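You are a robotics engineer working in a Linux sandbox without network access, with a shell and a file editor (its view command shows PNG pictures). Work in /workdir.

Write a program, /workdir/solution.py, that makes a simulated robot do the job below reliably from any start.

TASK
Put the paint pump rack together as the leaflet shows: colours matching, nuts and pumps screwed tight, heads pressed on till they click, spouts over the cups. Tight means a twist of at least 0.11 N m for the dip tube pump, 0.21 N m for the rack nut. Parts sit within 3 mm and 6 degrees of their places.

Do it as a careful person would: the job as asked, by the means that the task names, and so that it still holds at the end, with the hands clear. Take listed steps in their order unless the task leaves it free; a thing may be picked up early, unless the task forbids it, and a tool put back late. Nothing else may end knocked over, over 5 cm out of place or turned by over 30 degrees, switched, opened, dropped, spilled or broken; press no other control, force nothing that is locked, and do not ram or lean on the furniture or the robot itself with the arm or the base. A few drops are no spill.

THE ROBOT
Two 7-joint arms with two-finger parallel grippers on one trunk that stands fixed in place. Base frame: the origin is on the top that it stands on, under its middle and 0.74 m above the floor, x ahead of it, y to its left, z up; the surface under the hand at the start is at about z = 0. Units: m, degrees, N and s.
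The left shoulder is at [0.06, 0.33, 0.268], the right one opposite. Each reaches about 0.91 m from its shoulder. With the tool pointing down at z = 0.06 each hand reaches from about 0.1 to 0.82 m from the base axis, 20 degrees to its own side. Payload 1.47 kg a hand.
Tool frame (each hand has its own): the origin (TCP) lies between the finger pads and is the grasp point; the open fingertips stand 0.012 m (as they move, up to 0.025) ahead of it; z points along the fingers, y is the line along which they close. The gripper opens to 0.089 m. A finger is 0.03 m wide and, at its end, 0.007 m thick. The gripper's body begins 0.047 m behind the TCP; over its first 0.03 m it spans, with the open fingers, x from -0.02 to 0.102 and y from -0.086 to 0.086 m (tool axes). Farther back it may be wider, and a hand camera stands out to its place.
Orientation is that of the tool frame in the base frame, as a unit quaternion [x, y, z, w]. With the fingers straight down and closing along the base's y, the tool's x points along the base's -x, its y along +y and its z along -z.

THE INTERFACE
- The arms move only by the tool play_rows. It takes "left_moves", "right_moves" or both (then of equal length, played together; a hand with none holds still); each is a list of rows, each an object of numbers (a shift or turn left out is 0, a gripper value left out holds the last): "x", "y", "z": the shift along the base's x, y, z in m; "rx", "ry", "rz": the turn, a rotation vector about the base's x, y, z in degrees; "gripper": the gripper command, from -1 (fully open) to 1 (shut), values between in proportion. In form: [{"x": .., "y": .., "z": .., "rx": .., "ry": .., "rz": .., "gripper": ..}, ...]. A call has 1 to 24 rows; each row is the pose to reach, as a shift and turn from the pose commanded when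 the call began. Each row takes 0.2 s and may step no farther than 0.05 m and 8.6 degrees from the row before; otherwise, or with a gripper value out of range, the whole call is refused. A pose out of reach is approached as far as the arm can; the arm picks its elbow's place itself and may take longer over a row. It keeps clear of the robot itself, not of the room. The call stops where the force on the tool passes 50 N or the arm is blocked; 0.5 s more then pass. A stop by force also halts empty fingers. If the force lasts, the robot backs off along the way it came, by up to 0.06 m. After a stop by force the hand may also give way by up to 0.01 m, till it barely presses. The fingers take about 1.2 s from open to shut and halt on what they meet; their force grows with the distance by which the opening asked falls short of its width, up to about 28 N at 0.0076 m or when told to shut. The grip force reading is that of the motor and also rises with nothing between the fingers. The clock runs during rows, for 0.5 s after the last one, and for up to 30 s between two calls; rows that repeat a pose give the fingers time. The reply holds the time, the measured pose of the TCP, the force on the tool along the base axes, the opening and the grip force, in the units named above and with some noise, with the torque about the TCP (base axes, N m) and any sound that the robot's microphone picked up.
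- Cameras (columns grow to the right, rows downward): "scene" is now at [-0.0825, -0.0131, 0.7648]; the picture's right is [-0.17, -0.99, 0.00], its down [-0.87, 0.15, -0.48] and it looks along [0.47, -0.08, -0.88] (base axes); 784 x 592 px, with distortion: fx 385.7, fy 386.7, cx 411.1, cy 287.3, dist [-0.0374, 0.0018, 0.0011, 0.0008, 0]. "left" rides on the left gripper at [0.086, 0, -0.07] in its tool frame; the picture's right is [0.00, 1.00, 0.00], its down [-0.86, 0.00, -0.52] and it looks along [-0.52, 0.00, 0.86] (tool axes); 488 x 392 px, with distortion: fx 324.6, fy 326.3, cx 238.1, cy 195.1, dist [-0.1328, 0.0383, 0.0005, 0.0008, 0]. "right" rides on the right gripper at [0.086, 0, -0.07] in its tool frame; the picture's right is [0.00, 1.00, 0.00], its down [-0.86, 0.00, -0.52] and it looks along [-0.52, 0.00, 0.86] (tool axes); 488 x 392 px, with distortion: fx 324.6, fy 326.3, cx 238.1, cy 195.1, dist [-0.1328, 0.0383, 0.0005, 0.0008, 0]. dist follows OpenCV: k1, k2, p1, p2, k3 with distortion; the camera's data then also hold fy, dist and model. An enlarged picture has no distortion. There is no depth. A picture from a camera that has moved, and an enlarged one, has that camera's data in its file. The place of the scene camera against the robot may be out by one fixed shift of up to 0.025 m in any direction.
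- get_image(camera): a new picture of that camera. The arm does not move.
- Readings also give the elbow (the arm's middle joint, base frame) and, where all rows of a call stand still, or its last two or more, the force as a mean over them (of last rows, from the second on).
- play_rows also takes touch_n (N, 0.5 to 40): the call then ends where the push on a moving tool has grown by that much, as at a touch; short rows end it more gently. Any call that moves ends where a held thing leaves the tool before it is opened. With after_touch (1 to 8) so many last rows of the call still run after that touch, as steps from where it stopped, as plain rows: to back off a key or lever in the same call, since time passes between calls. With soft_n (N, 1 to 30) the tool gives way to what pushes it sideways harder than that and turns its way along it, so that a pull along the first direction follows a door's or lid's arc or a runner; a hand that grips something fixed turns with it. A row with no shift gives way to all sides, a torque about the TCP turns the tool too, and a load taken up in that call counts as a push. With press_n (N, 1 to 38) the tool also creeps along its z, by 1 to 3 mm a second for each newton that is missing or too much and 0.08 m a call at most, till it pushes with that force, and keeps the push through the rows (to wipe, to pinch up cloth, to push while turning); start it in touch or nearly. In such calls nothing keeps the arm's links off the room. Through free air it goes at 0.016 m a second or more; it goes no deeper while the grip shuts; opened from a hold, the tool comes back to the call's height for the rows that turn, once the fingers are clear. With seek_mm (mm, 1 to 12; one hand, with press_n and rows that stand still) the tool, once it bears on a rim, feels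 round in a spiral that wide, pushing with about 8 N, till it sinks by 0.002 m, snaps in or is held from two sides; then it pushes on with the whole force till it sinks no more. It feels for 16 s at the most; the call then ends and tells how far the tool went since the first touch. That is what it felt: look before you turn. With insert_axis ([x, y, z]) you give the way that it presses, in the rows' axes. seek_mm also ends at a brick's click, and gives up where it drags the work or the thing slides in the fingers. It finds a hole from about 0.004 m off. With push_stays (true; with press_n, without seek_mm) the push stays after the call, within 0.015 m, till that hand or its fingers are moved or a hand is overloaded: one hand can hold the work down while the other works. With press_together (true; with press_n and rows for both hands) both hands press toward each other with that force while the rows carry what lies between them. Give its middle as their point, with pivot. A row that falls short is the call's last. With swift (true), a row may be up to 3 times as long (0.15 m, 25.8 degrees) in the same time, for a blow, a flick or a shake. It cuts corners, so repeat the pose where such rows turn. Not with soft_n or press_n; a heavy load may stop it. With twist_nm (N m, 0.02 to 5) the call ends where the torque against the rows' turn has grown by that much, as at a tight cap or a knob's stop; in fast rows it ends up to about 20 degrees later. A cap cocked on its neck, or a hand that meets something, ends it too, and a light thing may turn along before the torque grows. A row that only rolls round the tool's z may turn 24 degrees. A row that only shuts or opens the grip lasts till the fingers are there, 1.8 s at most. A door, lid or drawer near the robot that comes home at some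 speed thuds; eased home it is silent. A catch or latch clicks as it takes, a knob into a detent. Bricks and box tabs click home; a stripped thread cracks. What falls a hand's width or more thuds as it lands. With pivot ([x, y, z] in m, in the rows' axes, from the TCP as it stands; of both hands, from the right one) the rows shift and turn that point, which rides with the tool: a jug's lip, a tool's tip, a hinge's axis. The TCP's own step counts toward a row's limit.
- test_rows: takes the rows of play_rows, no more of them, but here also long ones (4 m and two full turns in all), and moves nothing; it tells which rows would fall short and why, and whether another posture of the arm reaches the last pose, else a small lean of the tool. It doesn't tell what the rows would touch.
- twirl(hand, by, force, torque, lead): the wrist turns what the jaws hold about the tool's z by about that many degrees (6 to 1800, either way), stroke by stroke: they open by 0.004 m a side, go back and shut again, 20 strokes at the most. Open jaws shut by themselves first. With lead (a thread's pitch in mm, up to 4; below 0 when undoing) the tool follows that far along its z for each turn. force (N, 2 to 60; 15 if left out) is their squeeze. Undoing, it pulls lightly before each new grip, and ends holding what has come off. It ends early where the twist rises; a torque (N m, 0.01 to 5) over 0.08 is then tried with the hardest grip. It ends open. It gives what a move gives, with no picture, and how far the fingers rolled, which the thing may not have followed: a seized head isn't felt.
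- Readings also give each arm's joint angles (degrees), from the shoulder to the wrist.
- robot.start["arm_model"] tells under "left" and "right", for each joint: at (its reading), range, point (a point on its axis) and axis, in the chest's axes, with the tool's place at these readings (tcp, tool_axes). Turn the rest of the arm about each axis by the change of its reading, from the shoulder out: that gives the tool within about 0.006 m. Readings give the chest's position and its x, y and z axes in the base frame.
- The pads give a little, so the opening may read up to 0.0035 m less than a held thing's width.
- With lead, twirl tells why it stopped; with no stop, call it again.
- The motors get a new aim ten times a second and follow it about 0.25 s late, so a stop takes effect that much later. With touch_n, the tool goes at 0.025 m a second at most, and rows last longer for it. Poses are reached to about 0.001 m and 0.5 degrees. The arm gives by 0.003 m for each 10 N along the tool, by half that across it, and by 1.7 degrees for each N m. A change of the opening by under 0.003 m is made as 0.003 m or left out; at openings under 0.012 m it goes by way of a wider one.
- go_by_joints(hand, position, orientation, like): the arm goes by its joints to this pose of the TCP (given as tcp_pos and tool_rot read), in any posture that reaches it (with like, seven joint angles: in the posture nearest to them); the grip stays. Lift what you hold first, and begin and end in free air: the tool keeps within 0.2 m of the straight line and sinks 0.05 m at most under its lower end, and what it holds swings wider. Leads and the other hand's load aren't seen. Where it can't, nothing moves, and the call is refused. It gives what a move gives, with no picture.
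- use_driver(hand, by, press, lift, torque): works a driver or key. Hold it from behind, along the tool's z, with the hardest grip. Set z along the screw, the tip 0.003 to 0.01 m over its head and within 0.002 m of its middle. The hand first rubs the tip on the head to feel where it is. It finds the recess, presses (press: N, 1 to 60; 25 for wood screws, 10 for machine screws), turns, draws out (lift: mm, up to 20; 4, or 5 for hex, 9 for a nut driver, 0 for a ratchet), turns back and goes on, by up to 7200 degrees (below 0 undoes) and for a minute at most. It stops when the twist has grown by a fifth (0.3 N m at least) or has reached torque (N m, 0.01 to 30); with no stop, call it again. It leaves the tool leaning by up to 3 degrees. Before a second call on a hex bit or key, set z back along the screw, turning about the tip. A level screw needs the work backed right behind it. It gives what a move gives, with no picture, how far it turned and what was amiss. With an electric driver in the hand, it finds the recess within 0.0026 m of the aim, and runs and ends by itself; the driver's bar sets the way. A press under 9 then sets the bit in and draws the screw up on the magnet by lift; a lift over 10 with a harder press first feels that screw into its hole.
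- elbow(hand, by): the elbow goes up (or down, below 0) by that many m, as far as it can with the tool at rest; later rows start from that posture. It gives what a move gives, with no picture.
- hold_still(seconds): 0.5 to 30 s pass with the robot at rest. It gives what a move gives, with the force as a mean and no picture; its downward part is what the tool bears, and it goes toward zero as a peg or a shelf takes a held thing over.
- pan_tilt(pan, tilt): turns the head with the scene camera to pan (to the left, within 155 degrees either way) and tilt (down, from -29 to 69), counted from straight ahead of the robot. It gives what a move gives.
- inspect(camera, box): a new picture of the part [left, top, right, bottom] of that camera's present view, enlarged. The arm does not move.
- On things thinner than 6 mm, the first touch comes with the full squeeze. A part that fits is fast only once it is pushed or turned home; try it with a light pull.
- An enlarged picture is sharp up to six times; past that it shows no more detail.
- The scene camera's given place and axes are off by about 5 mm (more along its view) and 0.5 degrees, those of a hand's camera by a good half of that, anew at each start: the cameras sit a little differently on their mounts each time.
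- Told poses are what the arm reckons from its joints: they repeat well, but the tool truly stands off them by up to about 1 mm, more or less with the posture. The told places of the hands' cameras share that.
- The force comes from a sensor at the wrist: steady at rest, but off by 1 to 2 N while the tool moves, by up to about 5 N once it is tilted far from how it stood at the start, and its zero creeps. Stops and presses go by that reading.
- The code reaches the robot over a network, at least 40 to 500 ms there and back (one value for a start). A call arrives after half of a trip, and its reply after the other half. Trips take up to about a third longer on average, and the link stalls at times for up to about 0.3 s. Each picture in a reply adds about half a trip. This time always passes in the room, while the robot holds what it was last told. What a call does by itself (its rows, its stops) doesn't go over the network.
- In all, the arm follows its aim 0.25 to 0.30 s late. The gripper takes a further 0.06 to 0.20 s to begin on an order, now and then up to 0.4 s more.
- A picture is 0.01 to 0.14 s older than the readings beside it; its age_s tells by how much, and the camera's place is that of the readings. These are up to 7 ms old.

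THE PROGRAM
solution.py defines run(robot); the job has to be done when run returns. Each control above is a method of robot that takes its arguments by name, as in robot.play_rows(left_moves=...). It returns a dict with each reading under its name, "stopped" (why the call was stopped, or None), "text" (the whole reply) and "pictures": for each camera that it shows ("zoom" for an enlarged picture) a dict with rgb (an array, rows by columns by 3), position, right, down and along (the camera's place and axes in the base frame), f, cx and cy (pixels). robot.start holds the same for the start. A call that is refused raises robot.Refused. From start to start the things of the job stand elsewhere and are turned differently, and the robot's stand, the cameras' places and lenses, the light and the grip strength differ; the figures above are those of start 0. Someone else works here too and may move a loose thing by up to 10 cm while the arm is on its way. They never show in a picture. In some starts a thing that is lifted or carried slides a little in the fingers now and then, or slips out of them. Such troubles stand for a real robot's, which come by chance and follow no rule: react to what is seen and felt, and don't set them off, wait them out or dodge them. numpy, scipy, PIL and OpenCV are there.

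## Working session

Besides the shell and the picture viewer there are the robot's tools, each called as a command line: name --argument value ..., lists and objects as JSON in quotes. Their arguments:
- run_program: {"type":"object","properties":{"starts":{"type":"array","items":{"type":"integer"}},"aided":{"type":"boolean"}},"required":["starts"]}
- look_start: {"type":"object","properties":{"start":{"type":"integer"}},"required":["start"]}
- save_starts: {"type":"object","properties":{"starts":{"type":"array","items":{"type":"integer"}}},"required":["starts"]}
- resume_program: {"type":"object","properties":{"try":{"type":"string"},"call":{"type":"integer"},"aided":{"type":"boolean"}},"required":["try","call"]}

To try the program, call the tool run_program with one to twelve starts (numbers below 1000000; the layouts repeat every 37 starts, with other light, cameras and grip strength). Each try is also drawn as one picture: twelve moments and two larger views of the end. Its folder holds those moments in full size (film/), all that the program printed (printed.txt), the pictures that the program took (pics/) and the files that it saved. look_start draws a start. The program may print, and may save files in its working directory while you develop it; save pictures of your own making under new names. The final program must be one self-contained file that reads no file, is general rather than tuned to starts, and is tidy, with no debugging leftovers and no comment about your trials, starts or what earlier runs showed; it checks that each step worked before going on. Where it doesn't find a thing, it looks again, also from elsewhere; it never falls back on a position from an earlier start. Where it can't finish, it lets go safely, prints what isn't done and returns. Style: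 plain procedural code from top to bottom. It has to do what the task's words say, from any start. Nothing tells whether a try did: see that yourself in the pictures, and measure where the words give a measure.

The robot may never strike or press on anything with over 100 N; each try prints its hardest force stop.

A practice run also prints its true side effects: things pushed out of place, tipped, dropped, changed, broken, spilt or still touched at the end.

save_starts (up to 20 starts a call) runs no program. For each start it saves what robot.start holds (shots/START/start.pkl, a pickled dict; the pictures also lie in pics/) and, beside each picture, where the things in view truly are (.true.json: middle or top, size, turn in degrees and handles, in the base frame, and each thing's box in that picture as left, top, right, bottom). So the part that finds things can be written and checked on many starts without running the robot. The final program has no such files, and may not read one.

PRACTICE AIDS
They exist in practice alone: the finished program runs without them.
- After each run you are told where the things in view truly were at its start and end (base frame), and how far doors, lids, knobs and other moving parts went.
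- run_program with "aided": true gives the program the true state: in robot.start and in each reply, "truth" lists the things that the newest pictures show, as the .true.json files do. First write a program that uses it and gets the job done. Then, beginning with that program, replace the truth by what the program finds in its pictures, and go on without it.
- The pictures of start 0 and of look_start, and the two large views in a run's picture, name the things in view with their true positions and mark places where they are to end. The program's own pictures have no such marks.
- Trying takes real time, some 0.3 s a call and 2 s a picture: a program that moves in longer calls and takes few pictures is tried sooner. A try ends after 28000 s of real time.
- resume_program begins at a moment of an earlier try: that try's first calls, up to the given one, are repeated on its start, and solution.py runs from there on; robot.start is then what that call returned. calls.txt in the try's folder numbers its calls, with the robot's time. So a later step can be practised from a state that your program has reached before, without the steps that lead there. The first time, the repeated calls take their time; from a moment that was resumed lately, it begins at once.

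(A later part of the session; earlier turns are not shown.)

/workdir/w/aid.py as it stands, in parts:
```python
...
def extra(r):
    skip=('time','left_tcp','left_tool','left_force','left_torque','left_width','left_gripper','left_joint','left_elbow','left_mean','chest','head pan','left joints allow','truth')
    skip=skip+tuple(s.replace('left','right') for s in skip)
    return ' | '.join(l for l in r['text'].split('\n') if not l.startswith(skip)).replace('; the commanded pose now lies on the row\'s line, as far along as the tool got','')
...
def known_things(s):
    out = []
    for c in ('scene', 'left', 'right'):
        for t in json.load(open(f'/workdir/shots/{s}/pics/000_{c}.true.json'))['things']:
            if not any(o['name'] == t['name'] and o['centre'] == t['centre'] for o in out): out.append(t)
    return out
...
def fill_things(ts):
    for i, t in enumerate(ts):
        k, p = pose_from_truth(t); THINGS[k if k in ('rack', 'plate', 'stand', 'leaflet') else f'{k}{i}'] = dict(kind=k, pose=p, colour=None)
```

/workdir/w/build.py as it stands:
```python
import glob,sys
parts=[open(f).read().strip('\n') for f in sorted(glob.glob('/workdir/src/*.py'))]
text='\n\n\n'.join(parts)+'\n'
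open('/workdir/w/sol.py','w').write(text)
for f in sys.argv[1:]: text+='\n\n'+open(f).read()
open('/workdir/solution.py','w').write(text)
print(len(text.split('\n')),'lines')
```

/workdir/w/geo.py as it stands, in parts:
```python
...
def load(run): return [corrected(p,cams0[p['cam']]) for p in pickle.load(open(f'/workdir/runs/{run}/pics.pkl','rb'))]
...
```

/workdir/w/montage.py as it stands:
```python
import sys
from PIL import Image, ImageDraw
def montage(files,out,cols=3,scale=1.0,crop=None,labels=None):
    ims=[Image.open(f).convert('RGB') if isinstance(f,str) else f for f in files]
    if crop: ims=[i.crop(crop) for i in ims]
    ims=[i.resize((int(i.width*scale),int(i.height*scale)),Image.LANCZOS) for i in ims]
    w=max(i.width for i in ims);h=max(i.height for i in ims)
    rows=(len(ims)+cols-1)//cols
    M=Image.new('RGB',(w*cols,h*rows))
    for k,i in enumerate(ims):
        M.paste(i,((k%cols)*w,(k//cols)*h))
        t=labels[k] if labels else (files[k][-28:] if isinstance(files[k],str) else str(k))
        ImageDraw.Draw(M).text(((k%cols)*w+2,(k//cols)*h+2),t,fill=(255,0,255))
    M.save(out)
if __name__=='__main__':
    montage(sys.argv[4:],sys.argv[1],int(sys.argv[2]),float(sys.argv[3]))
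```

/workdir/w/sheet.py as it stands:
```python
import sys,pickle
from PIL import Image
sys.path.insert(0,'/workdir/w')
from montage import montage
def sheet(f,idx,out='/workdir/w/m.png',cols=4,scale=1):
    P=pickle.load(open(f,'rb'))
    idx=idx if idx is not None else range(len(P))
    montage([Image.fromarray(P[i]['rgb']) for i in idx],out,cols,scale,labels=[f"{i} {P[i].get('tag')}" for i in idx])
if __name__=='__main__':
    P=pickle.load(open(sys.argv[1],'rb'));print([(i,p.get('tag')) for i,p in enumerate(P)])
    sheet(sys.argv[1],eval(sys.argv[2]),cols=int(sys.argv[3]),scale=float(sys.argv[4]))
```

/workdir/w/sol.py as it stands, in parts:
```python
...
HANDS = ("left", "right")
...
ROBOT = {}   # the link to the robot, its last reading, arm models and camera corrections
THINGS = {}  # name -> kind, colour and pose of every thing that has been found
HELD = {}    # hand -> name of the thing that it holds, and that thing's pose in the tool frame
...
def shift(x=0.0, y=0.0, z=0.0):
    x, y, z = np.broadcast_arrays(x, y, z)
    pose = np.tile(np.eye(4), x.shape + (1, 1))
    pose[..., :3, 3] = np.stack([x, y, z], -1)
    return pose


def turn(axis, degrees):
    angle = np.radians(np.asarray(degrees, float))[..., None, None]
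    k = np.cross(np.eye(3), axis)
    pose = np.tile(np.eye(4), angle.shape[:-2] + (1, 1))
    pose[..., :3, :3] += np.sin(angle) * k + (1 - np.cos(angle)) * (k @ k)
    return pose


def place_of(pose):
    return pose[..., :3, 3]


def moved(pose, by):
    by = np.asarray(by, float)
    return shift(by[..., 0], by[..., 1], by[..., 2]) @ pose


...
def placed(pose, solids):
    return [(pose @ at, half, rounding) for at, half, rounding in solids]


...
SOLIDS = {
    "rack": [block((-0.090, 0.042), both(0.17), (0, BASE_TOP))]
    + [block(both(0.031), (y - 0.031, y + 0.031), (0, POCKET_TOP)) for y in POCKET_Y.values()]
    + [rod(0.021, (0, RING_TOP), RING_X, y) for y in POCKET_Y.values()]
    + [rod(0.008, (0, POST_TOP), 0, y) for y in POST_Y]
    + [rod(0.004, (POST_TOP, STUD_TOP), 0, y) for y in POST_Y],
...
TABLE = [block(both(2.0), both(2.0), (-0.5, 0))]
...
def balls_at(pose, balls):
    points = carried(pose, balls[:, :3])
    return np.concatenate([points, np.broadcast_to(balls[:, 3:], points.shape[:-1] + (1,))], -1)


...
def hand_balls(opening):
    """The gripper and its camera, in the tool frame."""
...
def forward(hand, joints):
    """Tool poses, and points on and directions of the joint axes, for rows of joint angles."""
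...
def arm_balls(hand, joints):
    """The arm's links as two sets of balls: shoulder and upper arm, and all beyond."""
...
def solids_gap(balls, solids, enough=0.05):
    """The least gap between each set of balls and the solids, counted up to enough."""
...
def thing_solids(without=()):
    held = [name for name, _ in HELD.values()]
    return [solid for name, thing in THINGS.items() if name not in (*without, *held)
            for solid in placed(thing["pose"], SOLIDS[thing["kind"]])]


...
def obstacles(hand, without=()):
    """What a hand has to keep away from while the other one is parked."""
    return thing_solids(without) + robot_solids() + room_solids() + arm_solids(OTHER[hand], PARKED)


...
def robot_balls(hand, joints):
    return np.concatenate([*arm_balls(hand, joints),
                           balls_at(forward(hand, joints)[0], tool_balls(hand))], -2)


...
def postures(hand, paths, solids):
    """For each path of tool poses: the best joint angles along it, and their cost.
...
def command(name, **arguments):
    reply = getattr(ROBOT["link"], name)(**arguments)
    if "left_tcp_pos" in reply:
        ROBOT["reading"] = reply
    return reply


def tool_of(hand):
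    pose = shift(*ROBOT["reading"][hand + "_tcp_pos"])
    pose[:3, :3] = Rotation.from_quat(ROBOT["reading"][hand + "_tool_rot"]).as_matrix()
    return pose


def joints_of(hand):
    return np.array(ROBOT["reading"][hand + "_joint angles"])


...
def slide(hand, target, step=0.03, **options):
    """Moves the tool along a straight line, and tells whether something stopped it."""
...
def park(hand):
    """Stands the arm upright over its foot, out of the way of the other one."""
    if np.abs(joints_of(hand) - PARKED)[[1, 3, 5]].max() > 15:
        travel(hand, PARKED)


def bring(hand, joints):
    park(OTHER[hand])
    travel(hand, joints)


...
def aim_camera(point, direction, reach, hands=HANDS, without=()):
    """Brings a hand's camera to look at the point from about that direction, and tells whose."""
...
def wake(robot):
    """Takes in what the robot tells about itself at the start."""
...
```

View /workdir/w/m.png

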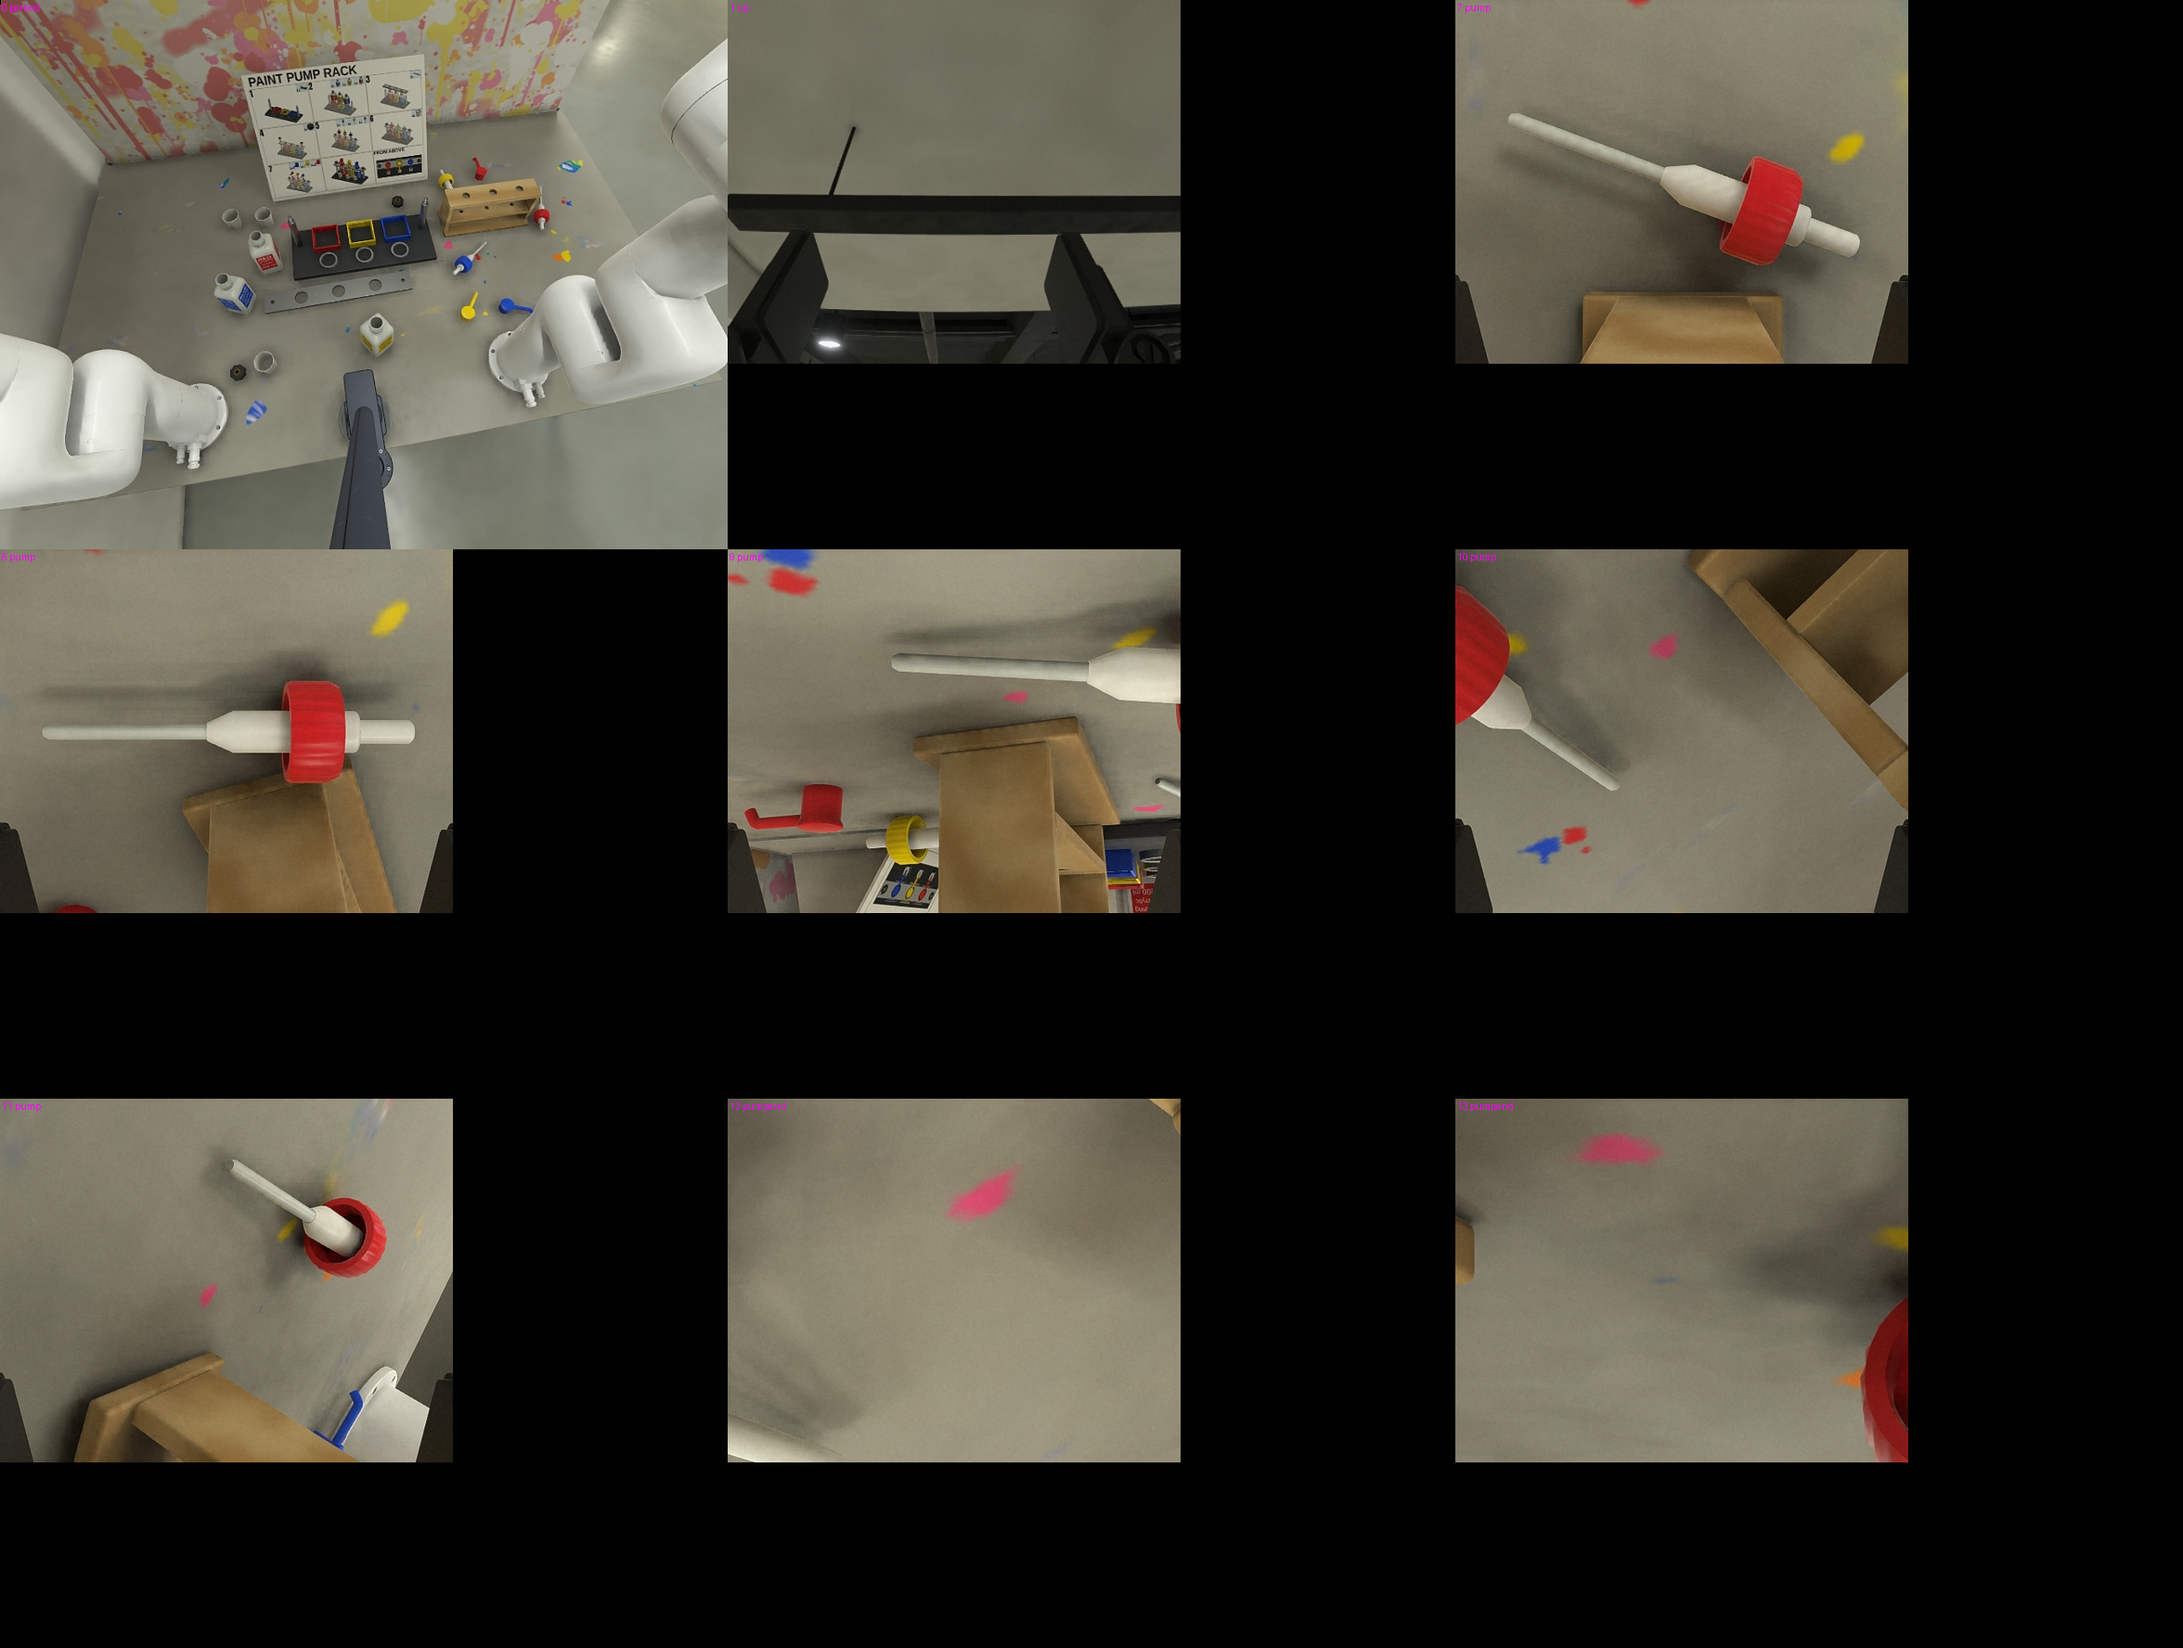

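View /workdir/runs/010_start0/film.png

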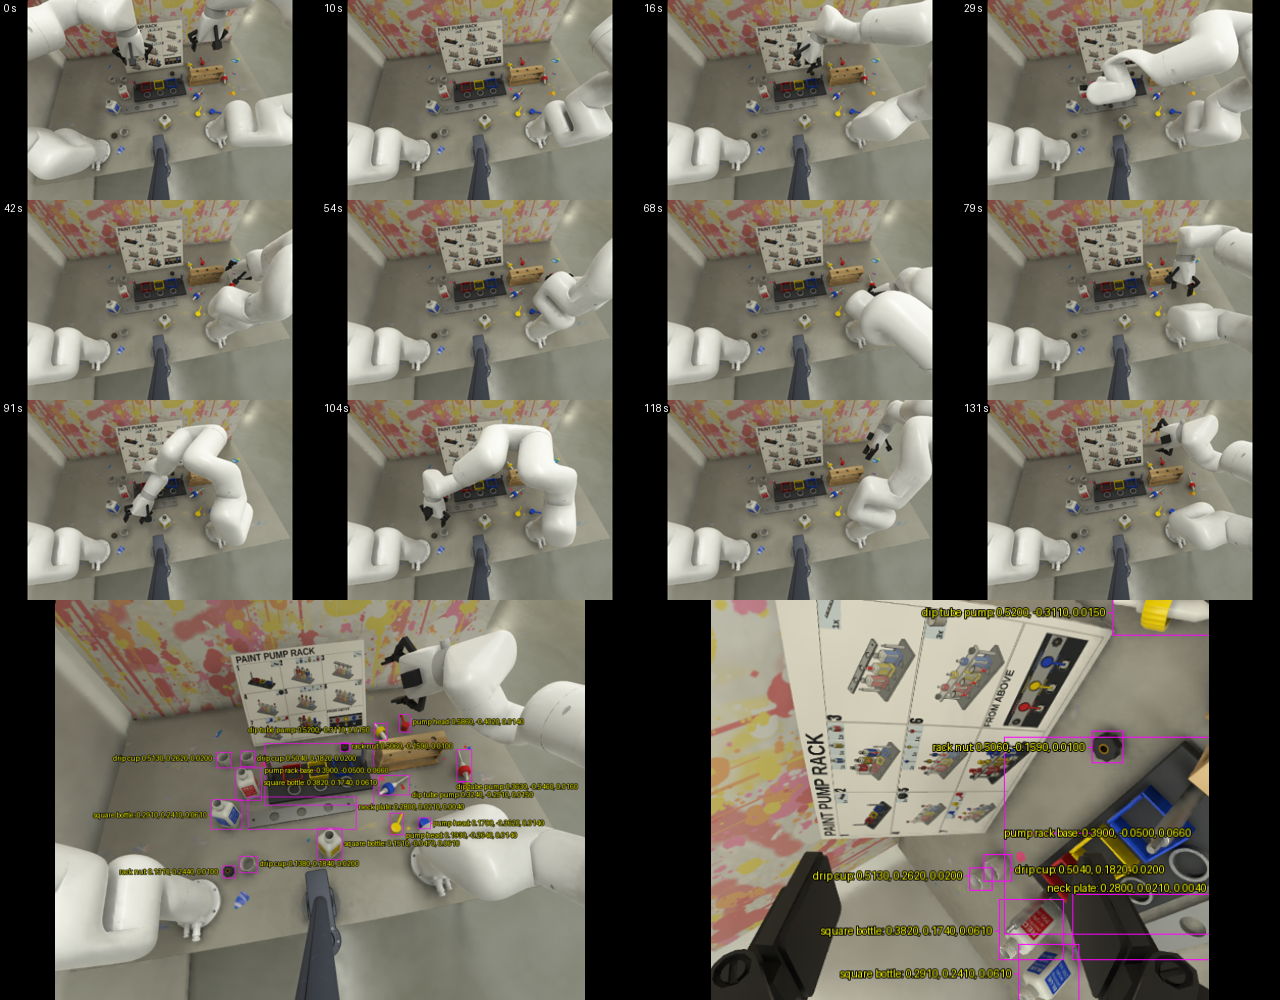

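```bash
cd /workdir; cp runs/010_start0/pics.pkl w/meas0.pkl; cat > w/p1.py <<'E'
def run(robot):
    wake(robot)
    for h in HANDS: park(h)
    for i in range(14):
        r=command('get_image',camera='scene')
        print(ROBOT['reading']['time'],[(t['centre'],t['tilt'],t['yaw']) for t in r['truth'] if t['name']=='dip tube pump'])
        command('hold_still',seconds=10 if i<6 else 30)
E
python3 w/build.py w/aid.py w/p1.py
```

```text
696 lines
```

run_program --starts '[0,21]' --aided true

```text
start 0: the program ran to its end; ended at 328 s after 32 calls; force stops 0; side effects: none; picture: runs/011_start0/film.png
truly, at the start (base frame, m): pump rack base middle [0.39, -0.05, 0.066], turned -90.0 degrees; square bottle middle [0.382, 0.174, 0.061], turned -170.0 degrees; drip cup middle [0.138, 0.184, 0.02], turned 9.0 degrees; square bottle middle [0.151, -0.047, 0.061], turned -59.0 degrees; drip cup middle [0.504, 0.182, 0.02], turned 179.0 degrees; square bottle middle [0.291, 0.241, 0.061], turned 158.0 degrees; drip cup middle [0.513, 0.262, 0.02], turned -99.0 degrees; neck plate middle [0.28, 0.021, 0.004], turned -89.0 degrees; dip tube pump middle [0.424, -0.52, 0.019], turned -20.0 degrees; pump head middle [0.586, -0.402, 0.014], turned 90.0 degrees; dip tube pump middle [0.517, -0.302, 0.019], turned -168.0 degrees; pump head middle [0.193, -0.264, 0.014], turned 53.0 degrees; dip tube pump middle [0.312, -0.299, 0.015], turned -53.0 degrees; pump head middle [0.17, -0.362, 0.014], turned -21.0 degrees; rack nut middle [0.131, 0.244, 0.01], turned 92.0 degrees; rack nut middle [0.506, -0.159, 0.01], turned 161.0 degrees
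truly, at the end (base frame, m): pump rack base middle [0.39, -0.05, 0.066], turned -90.0 degrees; square bottle middle [0.382, 0.174, 0.061], turned -170.0 degrees; drip cup middle [0.138, 0.184, 0.02], turned 9.0 degrees; square bottle middle [0.151, -0.047, 0.061], turned -59.0 degrees; drip cup middle [0.504, 0.182, 0.02], turned 179.0 degrees; square bottle middle [0.291, 0.241, 0.061], turned 158.0 degrees; drip cup middle [0.513, 0.262, 0.02], turned -99.0 degrees; neck plate middle [0.28, 0.021, 0.004], turned -89.0 degrees; dip tube pump middle [0.424, -0.52, 0.019], turned -20.0 degrees; pump head middle [0.586, -0.402, 0.014], turned 90.0 degrees; dip tube pump middle [0.517, -0.302, 0.019], turned -168.0 degrees; pump head middle [0.193, -0.264, 0.014], turned 53.0 degrees; dip tube pump middle [0.312, -0.299, 0.015], turned -53.0 degrees; pump head middle [0.17, -0.362, 0.014], turned -21.0 degrees; rack nut middle [0.131, 0.244, 0.01], turned 92.0 degrees; rack nut middle [0.506, -0.159, 0.01], turned 161.0 degrees
10.7 [([0.424, -0.52, 0.019], 90, -20.0), ([0.517, -0.302, 0.019], 90, -168.0), ([0.312, -0.299, 0.015], 80, -53.0)]
21.9 [([0.424, -0.52, 0.019], 90, -20.0), ([0.517, -0.302, 0.019], 90, -168.0), ([0.312, -0.299, 0.015], 80, -53.0)]
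33.1 [([0.424, -0.52, 0.019], 90, -20.0), ([0.517, -0.302, 0.019], 90, -168.0), ([0.312, -0.299, 0.015], 80, -53.0)]
44.3 [([0.424, -0.52, 0.019], 90, -20.0), ([0.517, -0.302, 0.019], 90, -168.0), ([0.312, -0.299, 0.015], 80, -53.0)]
55.4 [([0.424, -0.52, 0.019], 90, -20.0), ([0.517, -0.302, 0.019], 90, -168.0), ([0.312, -0.299, 0.015], 80, -53.0)]
66.6 [([0.424, -0.52, 0.019], 90, -20.0), ([0.517, -0.302, 0.019], 90, -168.0), ([0.312, -0.299, 0.015], 80, -53.0)]
77.7 [([0.424, -0.52, 0.019], 90, -20.0), ([0.517, -0.302, 0.019], 90, -168.0), ([0.312, -0.299, 0.015], 80, -53.0)]
108.9 [([0.424, -0.52, 0.019], 90, -20.0), ([0.517, -0.302, 0.019], 90, -168.0), ([0.312, -0.299, 0.015], 80, -53.0)]
140.2 [([0.424, -0.52, 0.019], 90, -20.0), ([0.517, -0.302, 0.019], 90, -168.0), ([0.312, -0.299, 0.015], 80, -53.0)]
171.6 [([0.424, -0.52, 0.019], 90, -20.0), ([0.517, -0.302, 0.019], 90, -168.0), ([0.312, -0.299, 0.015], 80, -53.0)]
202.8 [([0.424, -0.52, 0.019], 90, -20.0), ([0.517, -0.302, 0.019], 90, -168.0), ([0.312, -0.299, 0.015], 80, -53.0)]
234.0 [([0.424, -0.52, 0.019], 90, -20.0), ([0.517, -0.302, 0.019], 90, -168.0), ([0.312, -0.299, 0.015], 80, -53.0)]
265.2 [([0.424, -0.52, 0.019], 90, -20.0), ([0.517, -0.302, 0.019], 90, -168.0), ([0.312, -0.299, 0.015], 80, -53.0)]
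296.4 [([0.424, -0.52, 0.019], 90, -20.0), ([0.517, -0.302, 0.019], 90, -168.0), ([0.312, -0.299, 0.015], 80, -53.0)]

start 21: the program ran to its end; ended at 335 s after 34 calls; force stops 0; side effects: none; picture: runs/011_start21/film.png
truly, at the start (base frame, m): pump rack base middle [0.396, 0.256, 0.066], turned 90.0 degrees; square bottle middle [0.176, 0.622, 0.061], turned 17.0 degrees; drip cup middle [0.406, 0.507, 0.02], turned 6.0 degrees; square bottle middle [0.168, 0.429, 0.061], turned 43.0 degrees; drip cup middle [0.339, 0.713, 0.02], turned 64.0 degrees; square bottle middle [0.523, 0.571, 0.061], turned -110.0 degrees; drip cup middle [0.294, 0.512, 0.02], turned 6.0 degrees; neck plate middle [0.265, 0.264, 0.004], turned -88.0 degrees; dip tube pump middle [0.161, 0.032, 0.019], turned 12.0 degrees; pump head middle [0.218, -0.16, 0.014], turned -87.0 degrees; dip tube pump middle [0.216, -0.052, 0.015], turned -142.0 degrees; pump head middle [0.352, -0.111, 0.014], turned 152.0 degrees; dip tube pump middle [0.559, -0.015, 0.019], turned -169.0 degrees; pump head middle [0.434, -0.225, 0.014], turned -81.0 degrees; rack nut middle [0.061, 0.496, 0.01], turned -95.0 degrees; rack nut middle [0.18, 0.193, 0.01], turned 100.0 degrees
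truly, at the end (base frame, m): pump rack base middle [0.396, 0.256, 0.066], turned 90.0 degrees; square bottle middle [0.176, 0.622, 0.061], turned 17.0 degrees; drip cup middle [0.406, 0.507, 0.02], turned 6.0 degrees; square bottle middle [0.168, 0.429, 0.061], turned 43.0 degrees; drip cup middle [0.339, 0.713, 0.02], turned 64.0 degrees; square bottle middle [0.523, 0.571, 0.061], turned -110.0 degrees; drip cup middle [0.294, 0.512, 0.02], turned 6.0 degrees; neck plate middle [0.265, 0.264, 0.004], turned -88.0 degrees; dip tube pump middle [0.161, 0.032, 0.019], turned 12.0 degrees; pump head middle [0.218, -0.16, 0.014], turned -87.0 degrees; dip tube pump middle [0.216, -0.052, 0.015], turned -142.0 degrees; pump head middle [0.352, -0.111, 0.014], turned 152.0 degrees; dip tube pump middle [0.559, -0.015, 0.019], turned -169.0 degrees; pump head middle [0.434, -0.225, 0.014], turned -81.0 degrees; rack nut middle [0.061, 0.496, 0.01], turned -95.0 degrees; rack nut middle [0.18, 0.193, 0.01], turned 100.0 degrees
17.6 [([0.161, 0.032, 0.019], 90, 12.0), ([0.216, -0.052, 0.015], 80, -142.0), ([0.559, -0.015, 0.019], 90, -169.0)]
28.8 [([0.161, 0.032, 0.019], 90, 12.0), ([0.216, -0.052, 0.015], 80, -142.0), ([0.559, -0.015, 0.019], 90, -169.0)]
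40.1 [([0.161, 0.032, 0.019], 90, 12.0), ([0.216, -0.052, 0.015], 80, -142.0), ([0.559, -0.015, 0.019], 90, -169.0)]
51.3 [([0.161, 0.032, 0.019], 90, 12.0), ([0.216, -0.052, 0.015], 80, -142.0), ([0.559, -0.015, 0.019], 90, -169.0)]
62.6 [([0.161, 0.032, 0.019], 90, 12.0), ([0.216, -0.052, 0.015], 80, -142.0), ([0.559, -0.015, 0.019], 90, -169.0)]
73.8 [([0.161, 0.032, 0.019], 90, 12.0), ([0.216, -0.052, 0.015], 80, -142.0), ([0.559, -0.015, 0.019], 90, -169.0)]
85.0 [([0.161, 0.032, 0.019], 90, 12.0), ([0.216, -0.052, 0.015], 80, -142.0), ([0.559, -0.015, 0.019], 90, -169.0)]
116.3 [([0.161, 0.032, 0.019], 90, 12.0), ([0.216, -0.052, 0.015], 80, -142.0), ([0.559, -0.015, 0.019], 90, -169.0)]
147.5 [([0.161, 0.032, 0.019], 90, 12.0), ([0.216, -0.052, 0.015], 80, -142.0), ([0.559, -0.015, 0.019], 90, -169.0)]
178.8 [([0.161, 0.032, 0.019], 90, 12.0), ([0.216, -0.052, 0.015], 80, -142.0), ([0.559, -0.015, 0.019], 90, -169.0)]
209.9 [([0.161, 0.032, 0.019], 90, 12.0), ([0.216, -0.052, 0.015], 80, -142.0), ([0.559, -0.015, 0.019], 90, -169.0)]
241.2 [([0.161, 0.032, 0.019], 90, 12.0), ([0.216, -0.052, 0.015], 80, -142.0), ([0.559, -0.015, 0.019], 90, -169.0)]
272.4 [([0.161, 0.032, 0.019], 90, 12.0), ([0.216, -0.052, 0.015], 80, -142.0), ([0.559, -0.015, 0.019], 90, -169.0)]
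303.6 [([0.161, 0.032, 0.019], 90, 12.0), ([0.216, -0.052, 0.015], 80, -142.0), ([0.559, -0.015, 0.019], 90, -169.0)]
```

```bash
cd /workdir; cat > w/p1.py <<'E'
def run(robot):
    wake(robot)
    fill_things(known_things(0))
    THINGS['leaflet']=dict(kind='leaflet',pose=shift(0.51,-0.03,0),colour=None)
    THINGS['stand']=dict(kind='stand',pose=shift(0.45,-0.39,0),colour=None)
    h='right'
    def log(tag,P):
        r=command('get_image',camera='right')
        ps=[t for t in r['truth'] if t['name']=='dip tube pump']
        t=min(ps,key=lambda t:np.linalg.norm(np.array(t['centre'])-P))
        print(tag,ROBOT['reading']['time'],t['centre'],t['tilt'],t['yaw'],ROBOT['reading']['right_force'])
    for P,yaw in(([0.424,-0.53,0.019],-110),([0.312,-0.299,0.015],150)):
        P=np.array(P)
        T=shift(P[0],P[1],0.25)@turn(Z,yaw+180*0)@turn(Y,180)@turn(Z,180 if yaw<0 else 0)@turn(Z,90 if yaw<0 else 0)
        j,c=postures(h,np.array([[T,moved(T,-0.17*Z)]]),obstacles(h)); bring(h,j[0,0])
        for z in(0.25,0.17,0.12,0.09,0.075):
            slide(h,moved(T,(z-0.25)*Z)); log(z,P)
        for i in range(7):
            command('hold_still',seconds=[1,1,2,3,5,10,20][i]); log('wait',P)
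        slide(h,T)
E
python3 w/build.py w/aid.py w/p1.py
```

```text
709 lines
```

run_program --starts '[0]' --aided true

```text
start 0: the program ran to its end; ended at 134 s after 56 calls; force stops 0; side effects: none; picture: runs/012_start0/film.png
truly, at the start (base frame, m): pump rack base middle [0.39, -0.05, 0.066], turned -90.0 degrees; square bottle middle [0.382, 0.174, 0.061], turned -170.0 degrees; drip cup middle [0.138, 0.184, 0.02], turned 9.0 degrees; square bottle middle [0.151, -0.047, 0.061], turned -59.0 degrees; drip cup middle [0.504, 0.182, 0.02], turned 179.0 degrees; square bottle middle [0.291, 0.241, 0.061], turned 158.0 degrees; drip cup middle [0.513, 0.262, 0.02], turned -99.0 degrees; neck plate middle [0.28, 0.021, 0.004], turned -89.0 degrees; dip tube pump middle [0.424, -0.52, 0.019], turned -20.0 degrees; pump head middle [0.586, -0.402, 0.014], turned 90.0 degrees; dip tube pump middle [0.517, -0.302, 0.019], turned -168.0 degrees; pump head middle [0.193, -0.264, 0.014], turned 53.0 degrees; dip tube pump middle [0.312, -0.299, 0.015], turned -53.0 degrees; pump head middle [0.17, -0.362, 0.014], turned -21.0 degrees; rack nut middle [0.131, 0.244, 0.01], turned 92.0 degrees; rack nut middle [0.506, -0.159, 0.01], turned 161.0 degrees
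truly, at the end (base frame, m): pump rack base middle [0.39, -0.05, 0.066], turned -90.0 degrees; square bottle middle [0.382, 0.174, 0.061], turned -170.0 degrees; drip cup middle [0.138, 0.184, 0.02], turned 9.0 degrees; square bottle middle [0.151, -0.047, 0.061], turned -59.0 degrees; drip cup middle [0.504, 0.182, 0.02], turned 179.0 degrees; square bottle middle [0.291, 0.241, 0.061], turned 158.0 degrees; drip cup middle [0.513, 0.262, 0.02], turned -99.0 degrees; neck plate middle [0.28, 0.021, 0.004], turned -89.0 degrees; dip tube pump middle [0.424, -0.52, 0.019], turned -20.0 degrees; pump head middle [0.586, -0.402, 0.014], turned 90.0 degrees; dip tube pump middle [0.517, -0.302, 0.019], turned -168.0 degrees; pump head middle [0.193, -0.264, 0.014], turned 53.0 degrees; dip tube pump middle [0.312, -0.299, 0.015], turned -53.0 degrees; pump head middle [0.17, -0.362, 0.014], turned -21.0 degrees; rack nut middle [0.131, 0.244, 0.01], turned 92.0 degrees; rack nut middle [0.506, -0.159, 0.01], turned 161.0 degrees
0.25 11.3 [0.424, -0.52, 0.019] 90 -20.0 [-0.2, 0.2, 0.1]
0.17 12.9 [0.424, -0.52, 0.019] 90 -20.0 [-0.6, 0.3, -0.3]
0.12 14.3 [0.424, -0.52, 0.019] 90 -20.0 [-0.6, -0.1, -0.3]
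0.09 15.7 [0.424, -0.52, 0.019] 90 -20.0 [-0.4, 0.1, -0.4]
0.075 17.1 [0.424, -0.52, 0.019] 90 -20.0 [-0.4, 0.2, -0.3]
wait 19.3 [0.424, -0.52, 0.019] 90 -20.0 [-0.4, 0.0, -0.3]
wait 21.4 [0.424, -0.52, 0.019] 90 -20.0 [-0.4, -0.1, -0.3]
wait 24.6 [0.424, -0.52, 0.019] 90 -20.0 [-0.4, 0.1, -0.2]
wait 28.8 [0.424, -0.52, 0.019] 90 -20.0 [-0.4, 0.3, -0.3]
wait 35.0 [0.424, -0.52, 0.019] 90 -20.0 [-0.5, -0.1, -0.4]
wait 46.2 [0.424, -0.52, 0.019] 90 -20.0 [-0.3, 0.1, -0.3]
wait 67.4 [0.424, -0.52, 0.019] 90 -20.0 [-0.4, 0.0, -0.2]
0.25 75.3 [0.312, -0.299, 0.015] 80 -53.0 [0.0, -0.1, 0.0]
0.17 77.1 [0.312, -0.299, 0.015] 80 -53.0 [0.3, -0.1, 0.4]
0.12 78.7 [0.312, -0.299, 0.015] 80 -53.0 [0.3, -0.1, 0.2]
0.09 80.1 [0.312, -0.299, 0.015] 80 -53.0 [0.2, 0.1, -0.1]
0.075 81.6 [0.312, -0.299, 0.015] 80 -53.0 [0.1, -0.3, 0.2]
wait 83.7 [0.312, -0.299, 0.015] 80 -53.0 [-0.3, -0.3, 0.1]
wait 85.9 [0.312, -0.299, 0.015] 80 -53.0 [-0.2, -0.2, 0.0]
wait 89.2 [0.312, -0.299, 0.015] 80 -53.0 [-0.1, -0.4, 0.0]
wait 93.4 [0.312, -0.299, 0.015] 80 -53.0 [-0.2, -0.3, 0.1]
wait 99.5 [0.312, -0.299, 0.015] 80 -53.0 [-0.1, -0.2, 0.2]
wait 110.7 [0.312, -0.299, 0.015] 80 -53.0 [-0.2, -0.4, 0.0]
wait 131.9 [0.312, -0.299, 0.015] 80 -53.0 [0.1, -0.2, 0.0]
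```

```bash
cd /workdir; cat > w/p1.py <<'E'
_command=command
LAST={}
def command(name,**kw):
    before=tool_of('right'); jb=joints_of('right')
    r=_command(name,**kw)
    if name=='go_by_joints' and kw['hand']=='right':
        for cam in('scene','right'):
            for t in _command('get_image',camera=cam)['truth']:
                if t['name']=='dip tube pump':
                    k=min(range(3),key=lambda i:np.linalg.norm(np.array(t['centre'][:2])-[(0.424,-0.52),(0.517,-0.302),(0.312,-0.299)][i]))
                    v=(t['centre'],t['tilt'],t['yaw'])
                    if LAST.get(k)!=v:
                        LAST[k]=v; js=np.linspace(jb,joints_of('right'),30)
                        gap=solids_gap(robot_balls('right',js),thing_solids()+TABLE,0.2) if 0 else solids_gap(np.concatenate([arm_balls('right',js)[1],balls_at(forward('right',js)[0],hand_balls(0.088))],1),thing_solids()+TABLE,0.2)
                        print('  moved',k,v,r['time'],'from',place_of(before),'to',place_of(tool_of('right')),'gap',gap.min().round(3),extra(r))
    return r
def run(robot):
    wake(robot)
    fill_things(known_things(0))
    THINGS['leaflet']=dict(kind='leaflet',pose=shift(0.51,-0.03,0),colour=None)
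    for h in HANDS: park(h)
    for t in command('get_image',camera='scene')['truth']:
        if t['name'] in ('drying stand','leaflet'): print(t); fill_things([t])
    rack=THINGS['rack']['pose']
    def look(tag,P,az,tilt,reach,width,hands=('right',)):
        d=(turn(Z,az)@turn(Y,tilt))[:3,2]; t=time.time()
        try: h=aim_camera(np.array(P),d,reach,hands)
        except Trouble as e: print(tag,e); return
        print(tag,az,tilt)
    c=place_of(rack)+0.04*Z
    for az,tilt in((130,45),): look('rack',c,az,tilt,0.3,1)
    for az,tilt in((180,0),(-110,40),(-110,70),(160,60),(-20,60)): look('pump',[0.424,-0.52,0.019],az,tilt,0.2,0.16)
    for az,tilt in((160,75),): look('pumpend',[0.385,-0.506,0.019],az,tilt,0.2,0.06)
    for az,tilt in((-20,70),): look('pumpend',[0.40,-0.511,0.019],az,tilt,0.22,0.06)
    for az,tilt in((180,0),(-20,45),(-20,72),(60,60)): look('head',[0.17,-0.362,0.014],az,tilt,0.2,0.1)
E
python3 w/build.py w/aid.py w/p1.py;python3 - <<'E'
import sys,pickle; sys.path.insert(0,'/workdir/w')
from sol import *
from PIL import Image
from montage import montage
P=pickle.load(open('/workdir/w/meas0.pkl','rb'))
ims=[]
for f in ('01_10s','04_42s','05_54s','06_68s','07_79s','11_131s'):
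    I=Image.open(f'/workdir/runs/010_start0/film/{f}.png'); print(I.size); s=I.size[0]/784; ims.append(I.crop([int(s*x) for x in (440,140,640,340)]).resize((300,300)))
montage(ims,'/workdir/w/m.png',3)
E
```

```text
724 lines
(640, 400)
(640, 400)
(640, 400)
(640, 400)
(640, 400)
(640, 400)
```

run_program --starts '[0]' --aided true

```text
start 0: the program ran to its end; ended at 85 s after 72 calls; force stops 0; side effects: none; picture: runs/013_start0/film.png
truly, at the start (base frame, m): pump rack base middle [0.39, -0.05, 0.066], turned -90.0 degrees; square bottle middle [0.382, 0.174, 0.061], turned -170.0 degrees; drip cup middle [0.138, 0.184, 0.02], turned 9.0 degrees; square bottle middle [0.151, -0.047, 0.061], turned -59.0 degrees; drip cup middle [0.504, 0.182, 0.02], turned 179.0 degrees; square bottle middle [0.291, 0.241, 0.061], turned 158.0 degrees; drip cup middle [0.513, 0.262, 0.02], turned -99.0 degrees; neck plate middle [0.28, 0.021, 0.004], turned -89.0 degrees; dip tube pump middle [0.424, -0.52, 0.019], turned -20.0 degrees; pump head middle [0.586, -0.402, 0.014], turned 90.0 degrees; dip tube pump middle [0.517, -0.302, 0.019], turned -168.0 degrees; pump head middle [0.193, -0.264, 0.014], turned 53.0 degrees; dip tube pump middle [0.312, -0.299, 0.015], turned -53.0 degrees; pump head middle [0.17, -0.362, 0.014], turned -21.0 degrees; rack nut middle [0.131, 0.244, 0.01], turned 92.0 degrees; rack nut middle [0.506, -0.159, 0.01], turned 161.0 degrees
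truly, at the end (base frame, m): pump rack base middle [0.39, -0.05, 0.066], turned -90.0 degrees; square bottle middle [0.382, 0.174, 0.061], turned -170.0 degrees; drip cup middle [0.138, 0.184, 0.02], turned 9.0 degrees; square bottle middle [0.151, -0.047, 0.061], turned -59.0 degrees; drip cup middle [0.504, 0.182, 0.02], turned 179.0 degrees; square bottle middle [0.291, 0.241, 0.061], turned 158.0 degrees; drip cup middle [0.513, 0.262, 0.02], turned -99.0 degrees; neck plate middle [0.28, 0.021, 0.004], turned -89.0 degrees; dip tube pump middle [0.424, -0.52, 0.019], turned -20.0 degrees; pump head middle [0.586, -0.402, 0.014], turned 90.0 degrees; dip tube pump middle [0.517, -0.302, 0.019], turned -168.0 degrees; pump head middle [0.193, -0.264, 0.014], turned 53.0 degrees; dip tube pump middle [0.312, -0.299, 0.015], turned -53.0 degrees; pump head middle [0.17, -0.362, 0.014], turned -21.0 degrees; rack nut middle [0.131, 0.244, 0.01], turned 92.0 degrees; rack nut middle [0.506, -0.159, 0.01], turned 161.0 degrees
  moved 0 ([0.424, -0.52, 0.019], 90, -20.0) 7.6 from [ 0.3766 -0.2686  0.3425] to [ 0.3423 -0.0554  0.8775] gap 0.2 
  moved 1 ([0.517, -0.302, 0.019], 90, -168.0) 7.6 from [ 0.3766 -0.2686  0.3425] to [ 0.3423 -0.0554  0.8775] gap 0.2 
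  moved 2 ([0.312, -0.299, 0.015], 80, -53.0) 7.6 from [ 0.3766 -0.2686  0.3425] to [ 0.3423 -0.0554  0.8775] gap 0.2 
rack 130 45
pump 180 0
pump -110 40
pump -110 70
pump 160 60
pump -20 60
pumpend 160 75
pumpend -20 70
head 180 0
head -20 45
head -20 72
head 60 60
```

View /workdir/w/m.png

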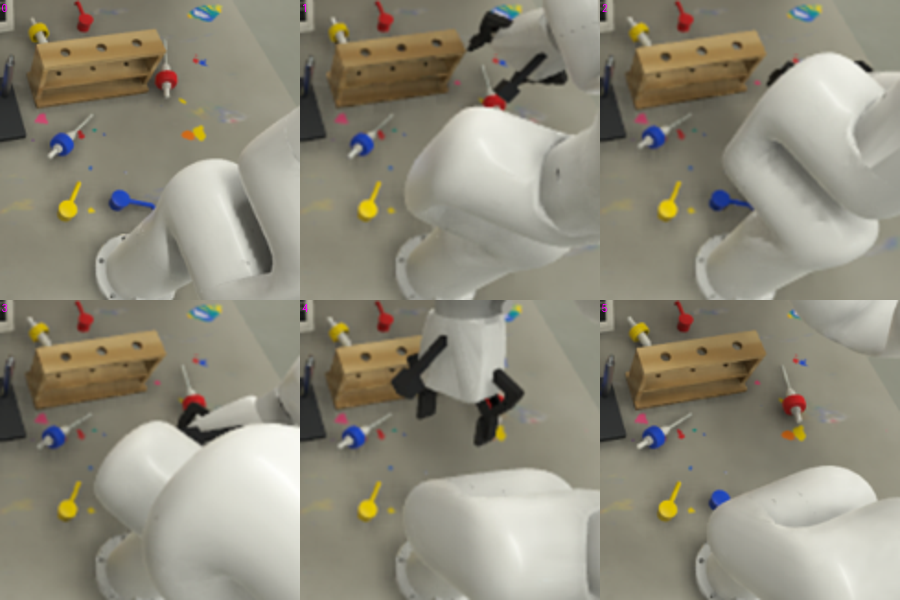

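```bash
cd /workdir; cat > w/off.py <<'E'
import sys,pickle,os; sys.path.insert(0,'/workdir/w')
exec(open('/workdir/w/sol.py').read()); exec(open('/workdir/w/aid.py').read())
from PIL import Image
from montage import montage
def offline(s=0):
    class R: start=pickle.load(open(f'/workdir/shots/{s}/start.pkl','rb'))
    THINGS.clear();HELD.clear();wake(R)
E
cat > w/t1.py <<'E'
from off import *
offline(0);fill_things(known_things(0));THINGS['stand']=dict(kind='stand',pose=shift(0.45,-0.39,0),colour=None)
P=pickle.load(open('/workdir/w/meas0.pkl','rb'))
for i in range(6,15):
    v=P[i];print(i,v['tag'],place_of(v['tools']['right']),v['tools']['right'][:3,2],{n:round(float(solids_gap(v['robot'],placed(t['pose'],SOLIDS[t['kind']]),0.3)),3) for n,t in THINGS.items() if t['kind'] in('pump','stand')})
E
python3 w/t1.py; sed -n 12,26p runs/010_start0/calls.txt | tr '\n' ';'
```

```text
6 rack [0.3084 0.0247 0.1909] [ 0.6169 -0.0348 -0.7863] {'pump8': 0.3, 'pump10': 0.3, 'pump12': 0.268, 'stand': 0.3}
7 pump [ 0.4246 -0.4817  0.1154] [ 0.0035 -0.5177 -0.8556] {'pump8': 0.066, 'pump10': 0.155, 'pump12': 0.153, 'stand': -0.003}
8 pump [ 0.4127 -0.5507  0.1167] [ 0.0504  0.1472 -0.9878] {'pump8': 0.071, 'pump10': 0.23, 'pump12': 0.193, 'stand': 0.055}
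9 pump [ 0.3977 -0.5922  0.0872] [ 0.2108  0.5877 -0.7811] {'pump8': 0.07, 'pump10': 0.264, 'pump12': 0.218, 'stand': 0.09}
10 pump [ 0.3707 -0.5195  0.1072] [ 0.3987  0.1252 -0.9085] {'pump8': 0.064, 'pump10': 0.186, 'pump12': 0.164, 'stand': 0.014}
11 pump [ 0.5052 -0.5141  0.0832] [-0.7261 -0.2143 -0.6534] {'pump8': 0.049, 'pump10': 0.161, 'pump12': 0.214, 'stand': 0.022}
12 pumpend [ 0.3118 -0.4998  0.0914] [ 0.6095  0.0546 -0.7909] {'pump8': 0.08, 'pump10': 0.191, 'pump12': 0.135, 'stand': 0.071}
13 pumpend [ 0.49   -0.5431  0.0933] [-0.5884  0.215  -0.7795] {'pump8': 0.068, 'pump10': 0.184, 'pump12': 0.21, 'stand': 0.012}
14 head [ 0.1695 -0.3993  0.1094] [-0.002   0.5177 -0.8556] {'pump8': 0.172, 'pump10': 0.25, 'pump12': 0.135, 'stand': 0.166}
12 18.5 s get_image;13 23.9 s go_by_joints;14 24.1 s get_image;15 27.1 s go_by_joints;16 27.4 s get_image;17 29.1 s go_by_joints;18 29.5 s get_image;19 33.6 s go_by_joints;20 33.9 s inspect;21 36.4 s go_by_joints;22 36.7 s inspect;23 38.7 s go_by_joints;24 38.9 s inspect;25 42.5 s go_by_joints;26 42.7 s inspect;
```

```bash
cd /workdir; python3 w/sheet.py w/meas0.pkl "range(14,31)" 6 0.65 >/dev/null; python3 -c "
import pickle;print(pickle.load(open('w/cams0.pkl','rb')))"
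```

```text
{'left': array([ 0.00466629, -0.00020063,  0.00227909,  0.00046393,  0.00374195,
       -0.00847213]), 'right': array([ 5.39163175e-05, -8.15963247e-04, -4.30839270e-03, -1.34873692e-03,
        5.39561918e-04, -2.89459070e-03]), 'scene': array([0., 0., 0., 0., 0., 0.])}
```

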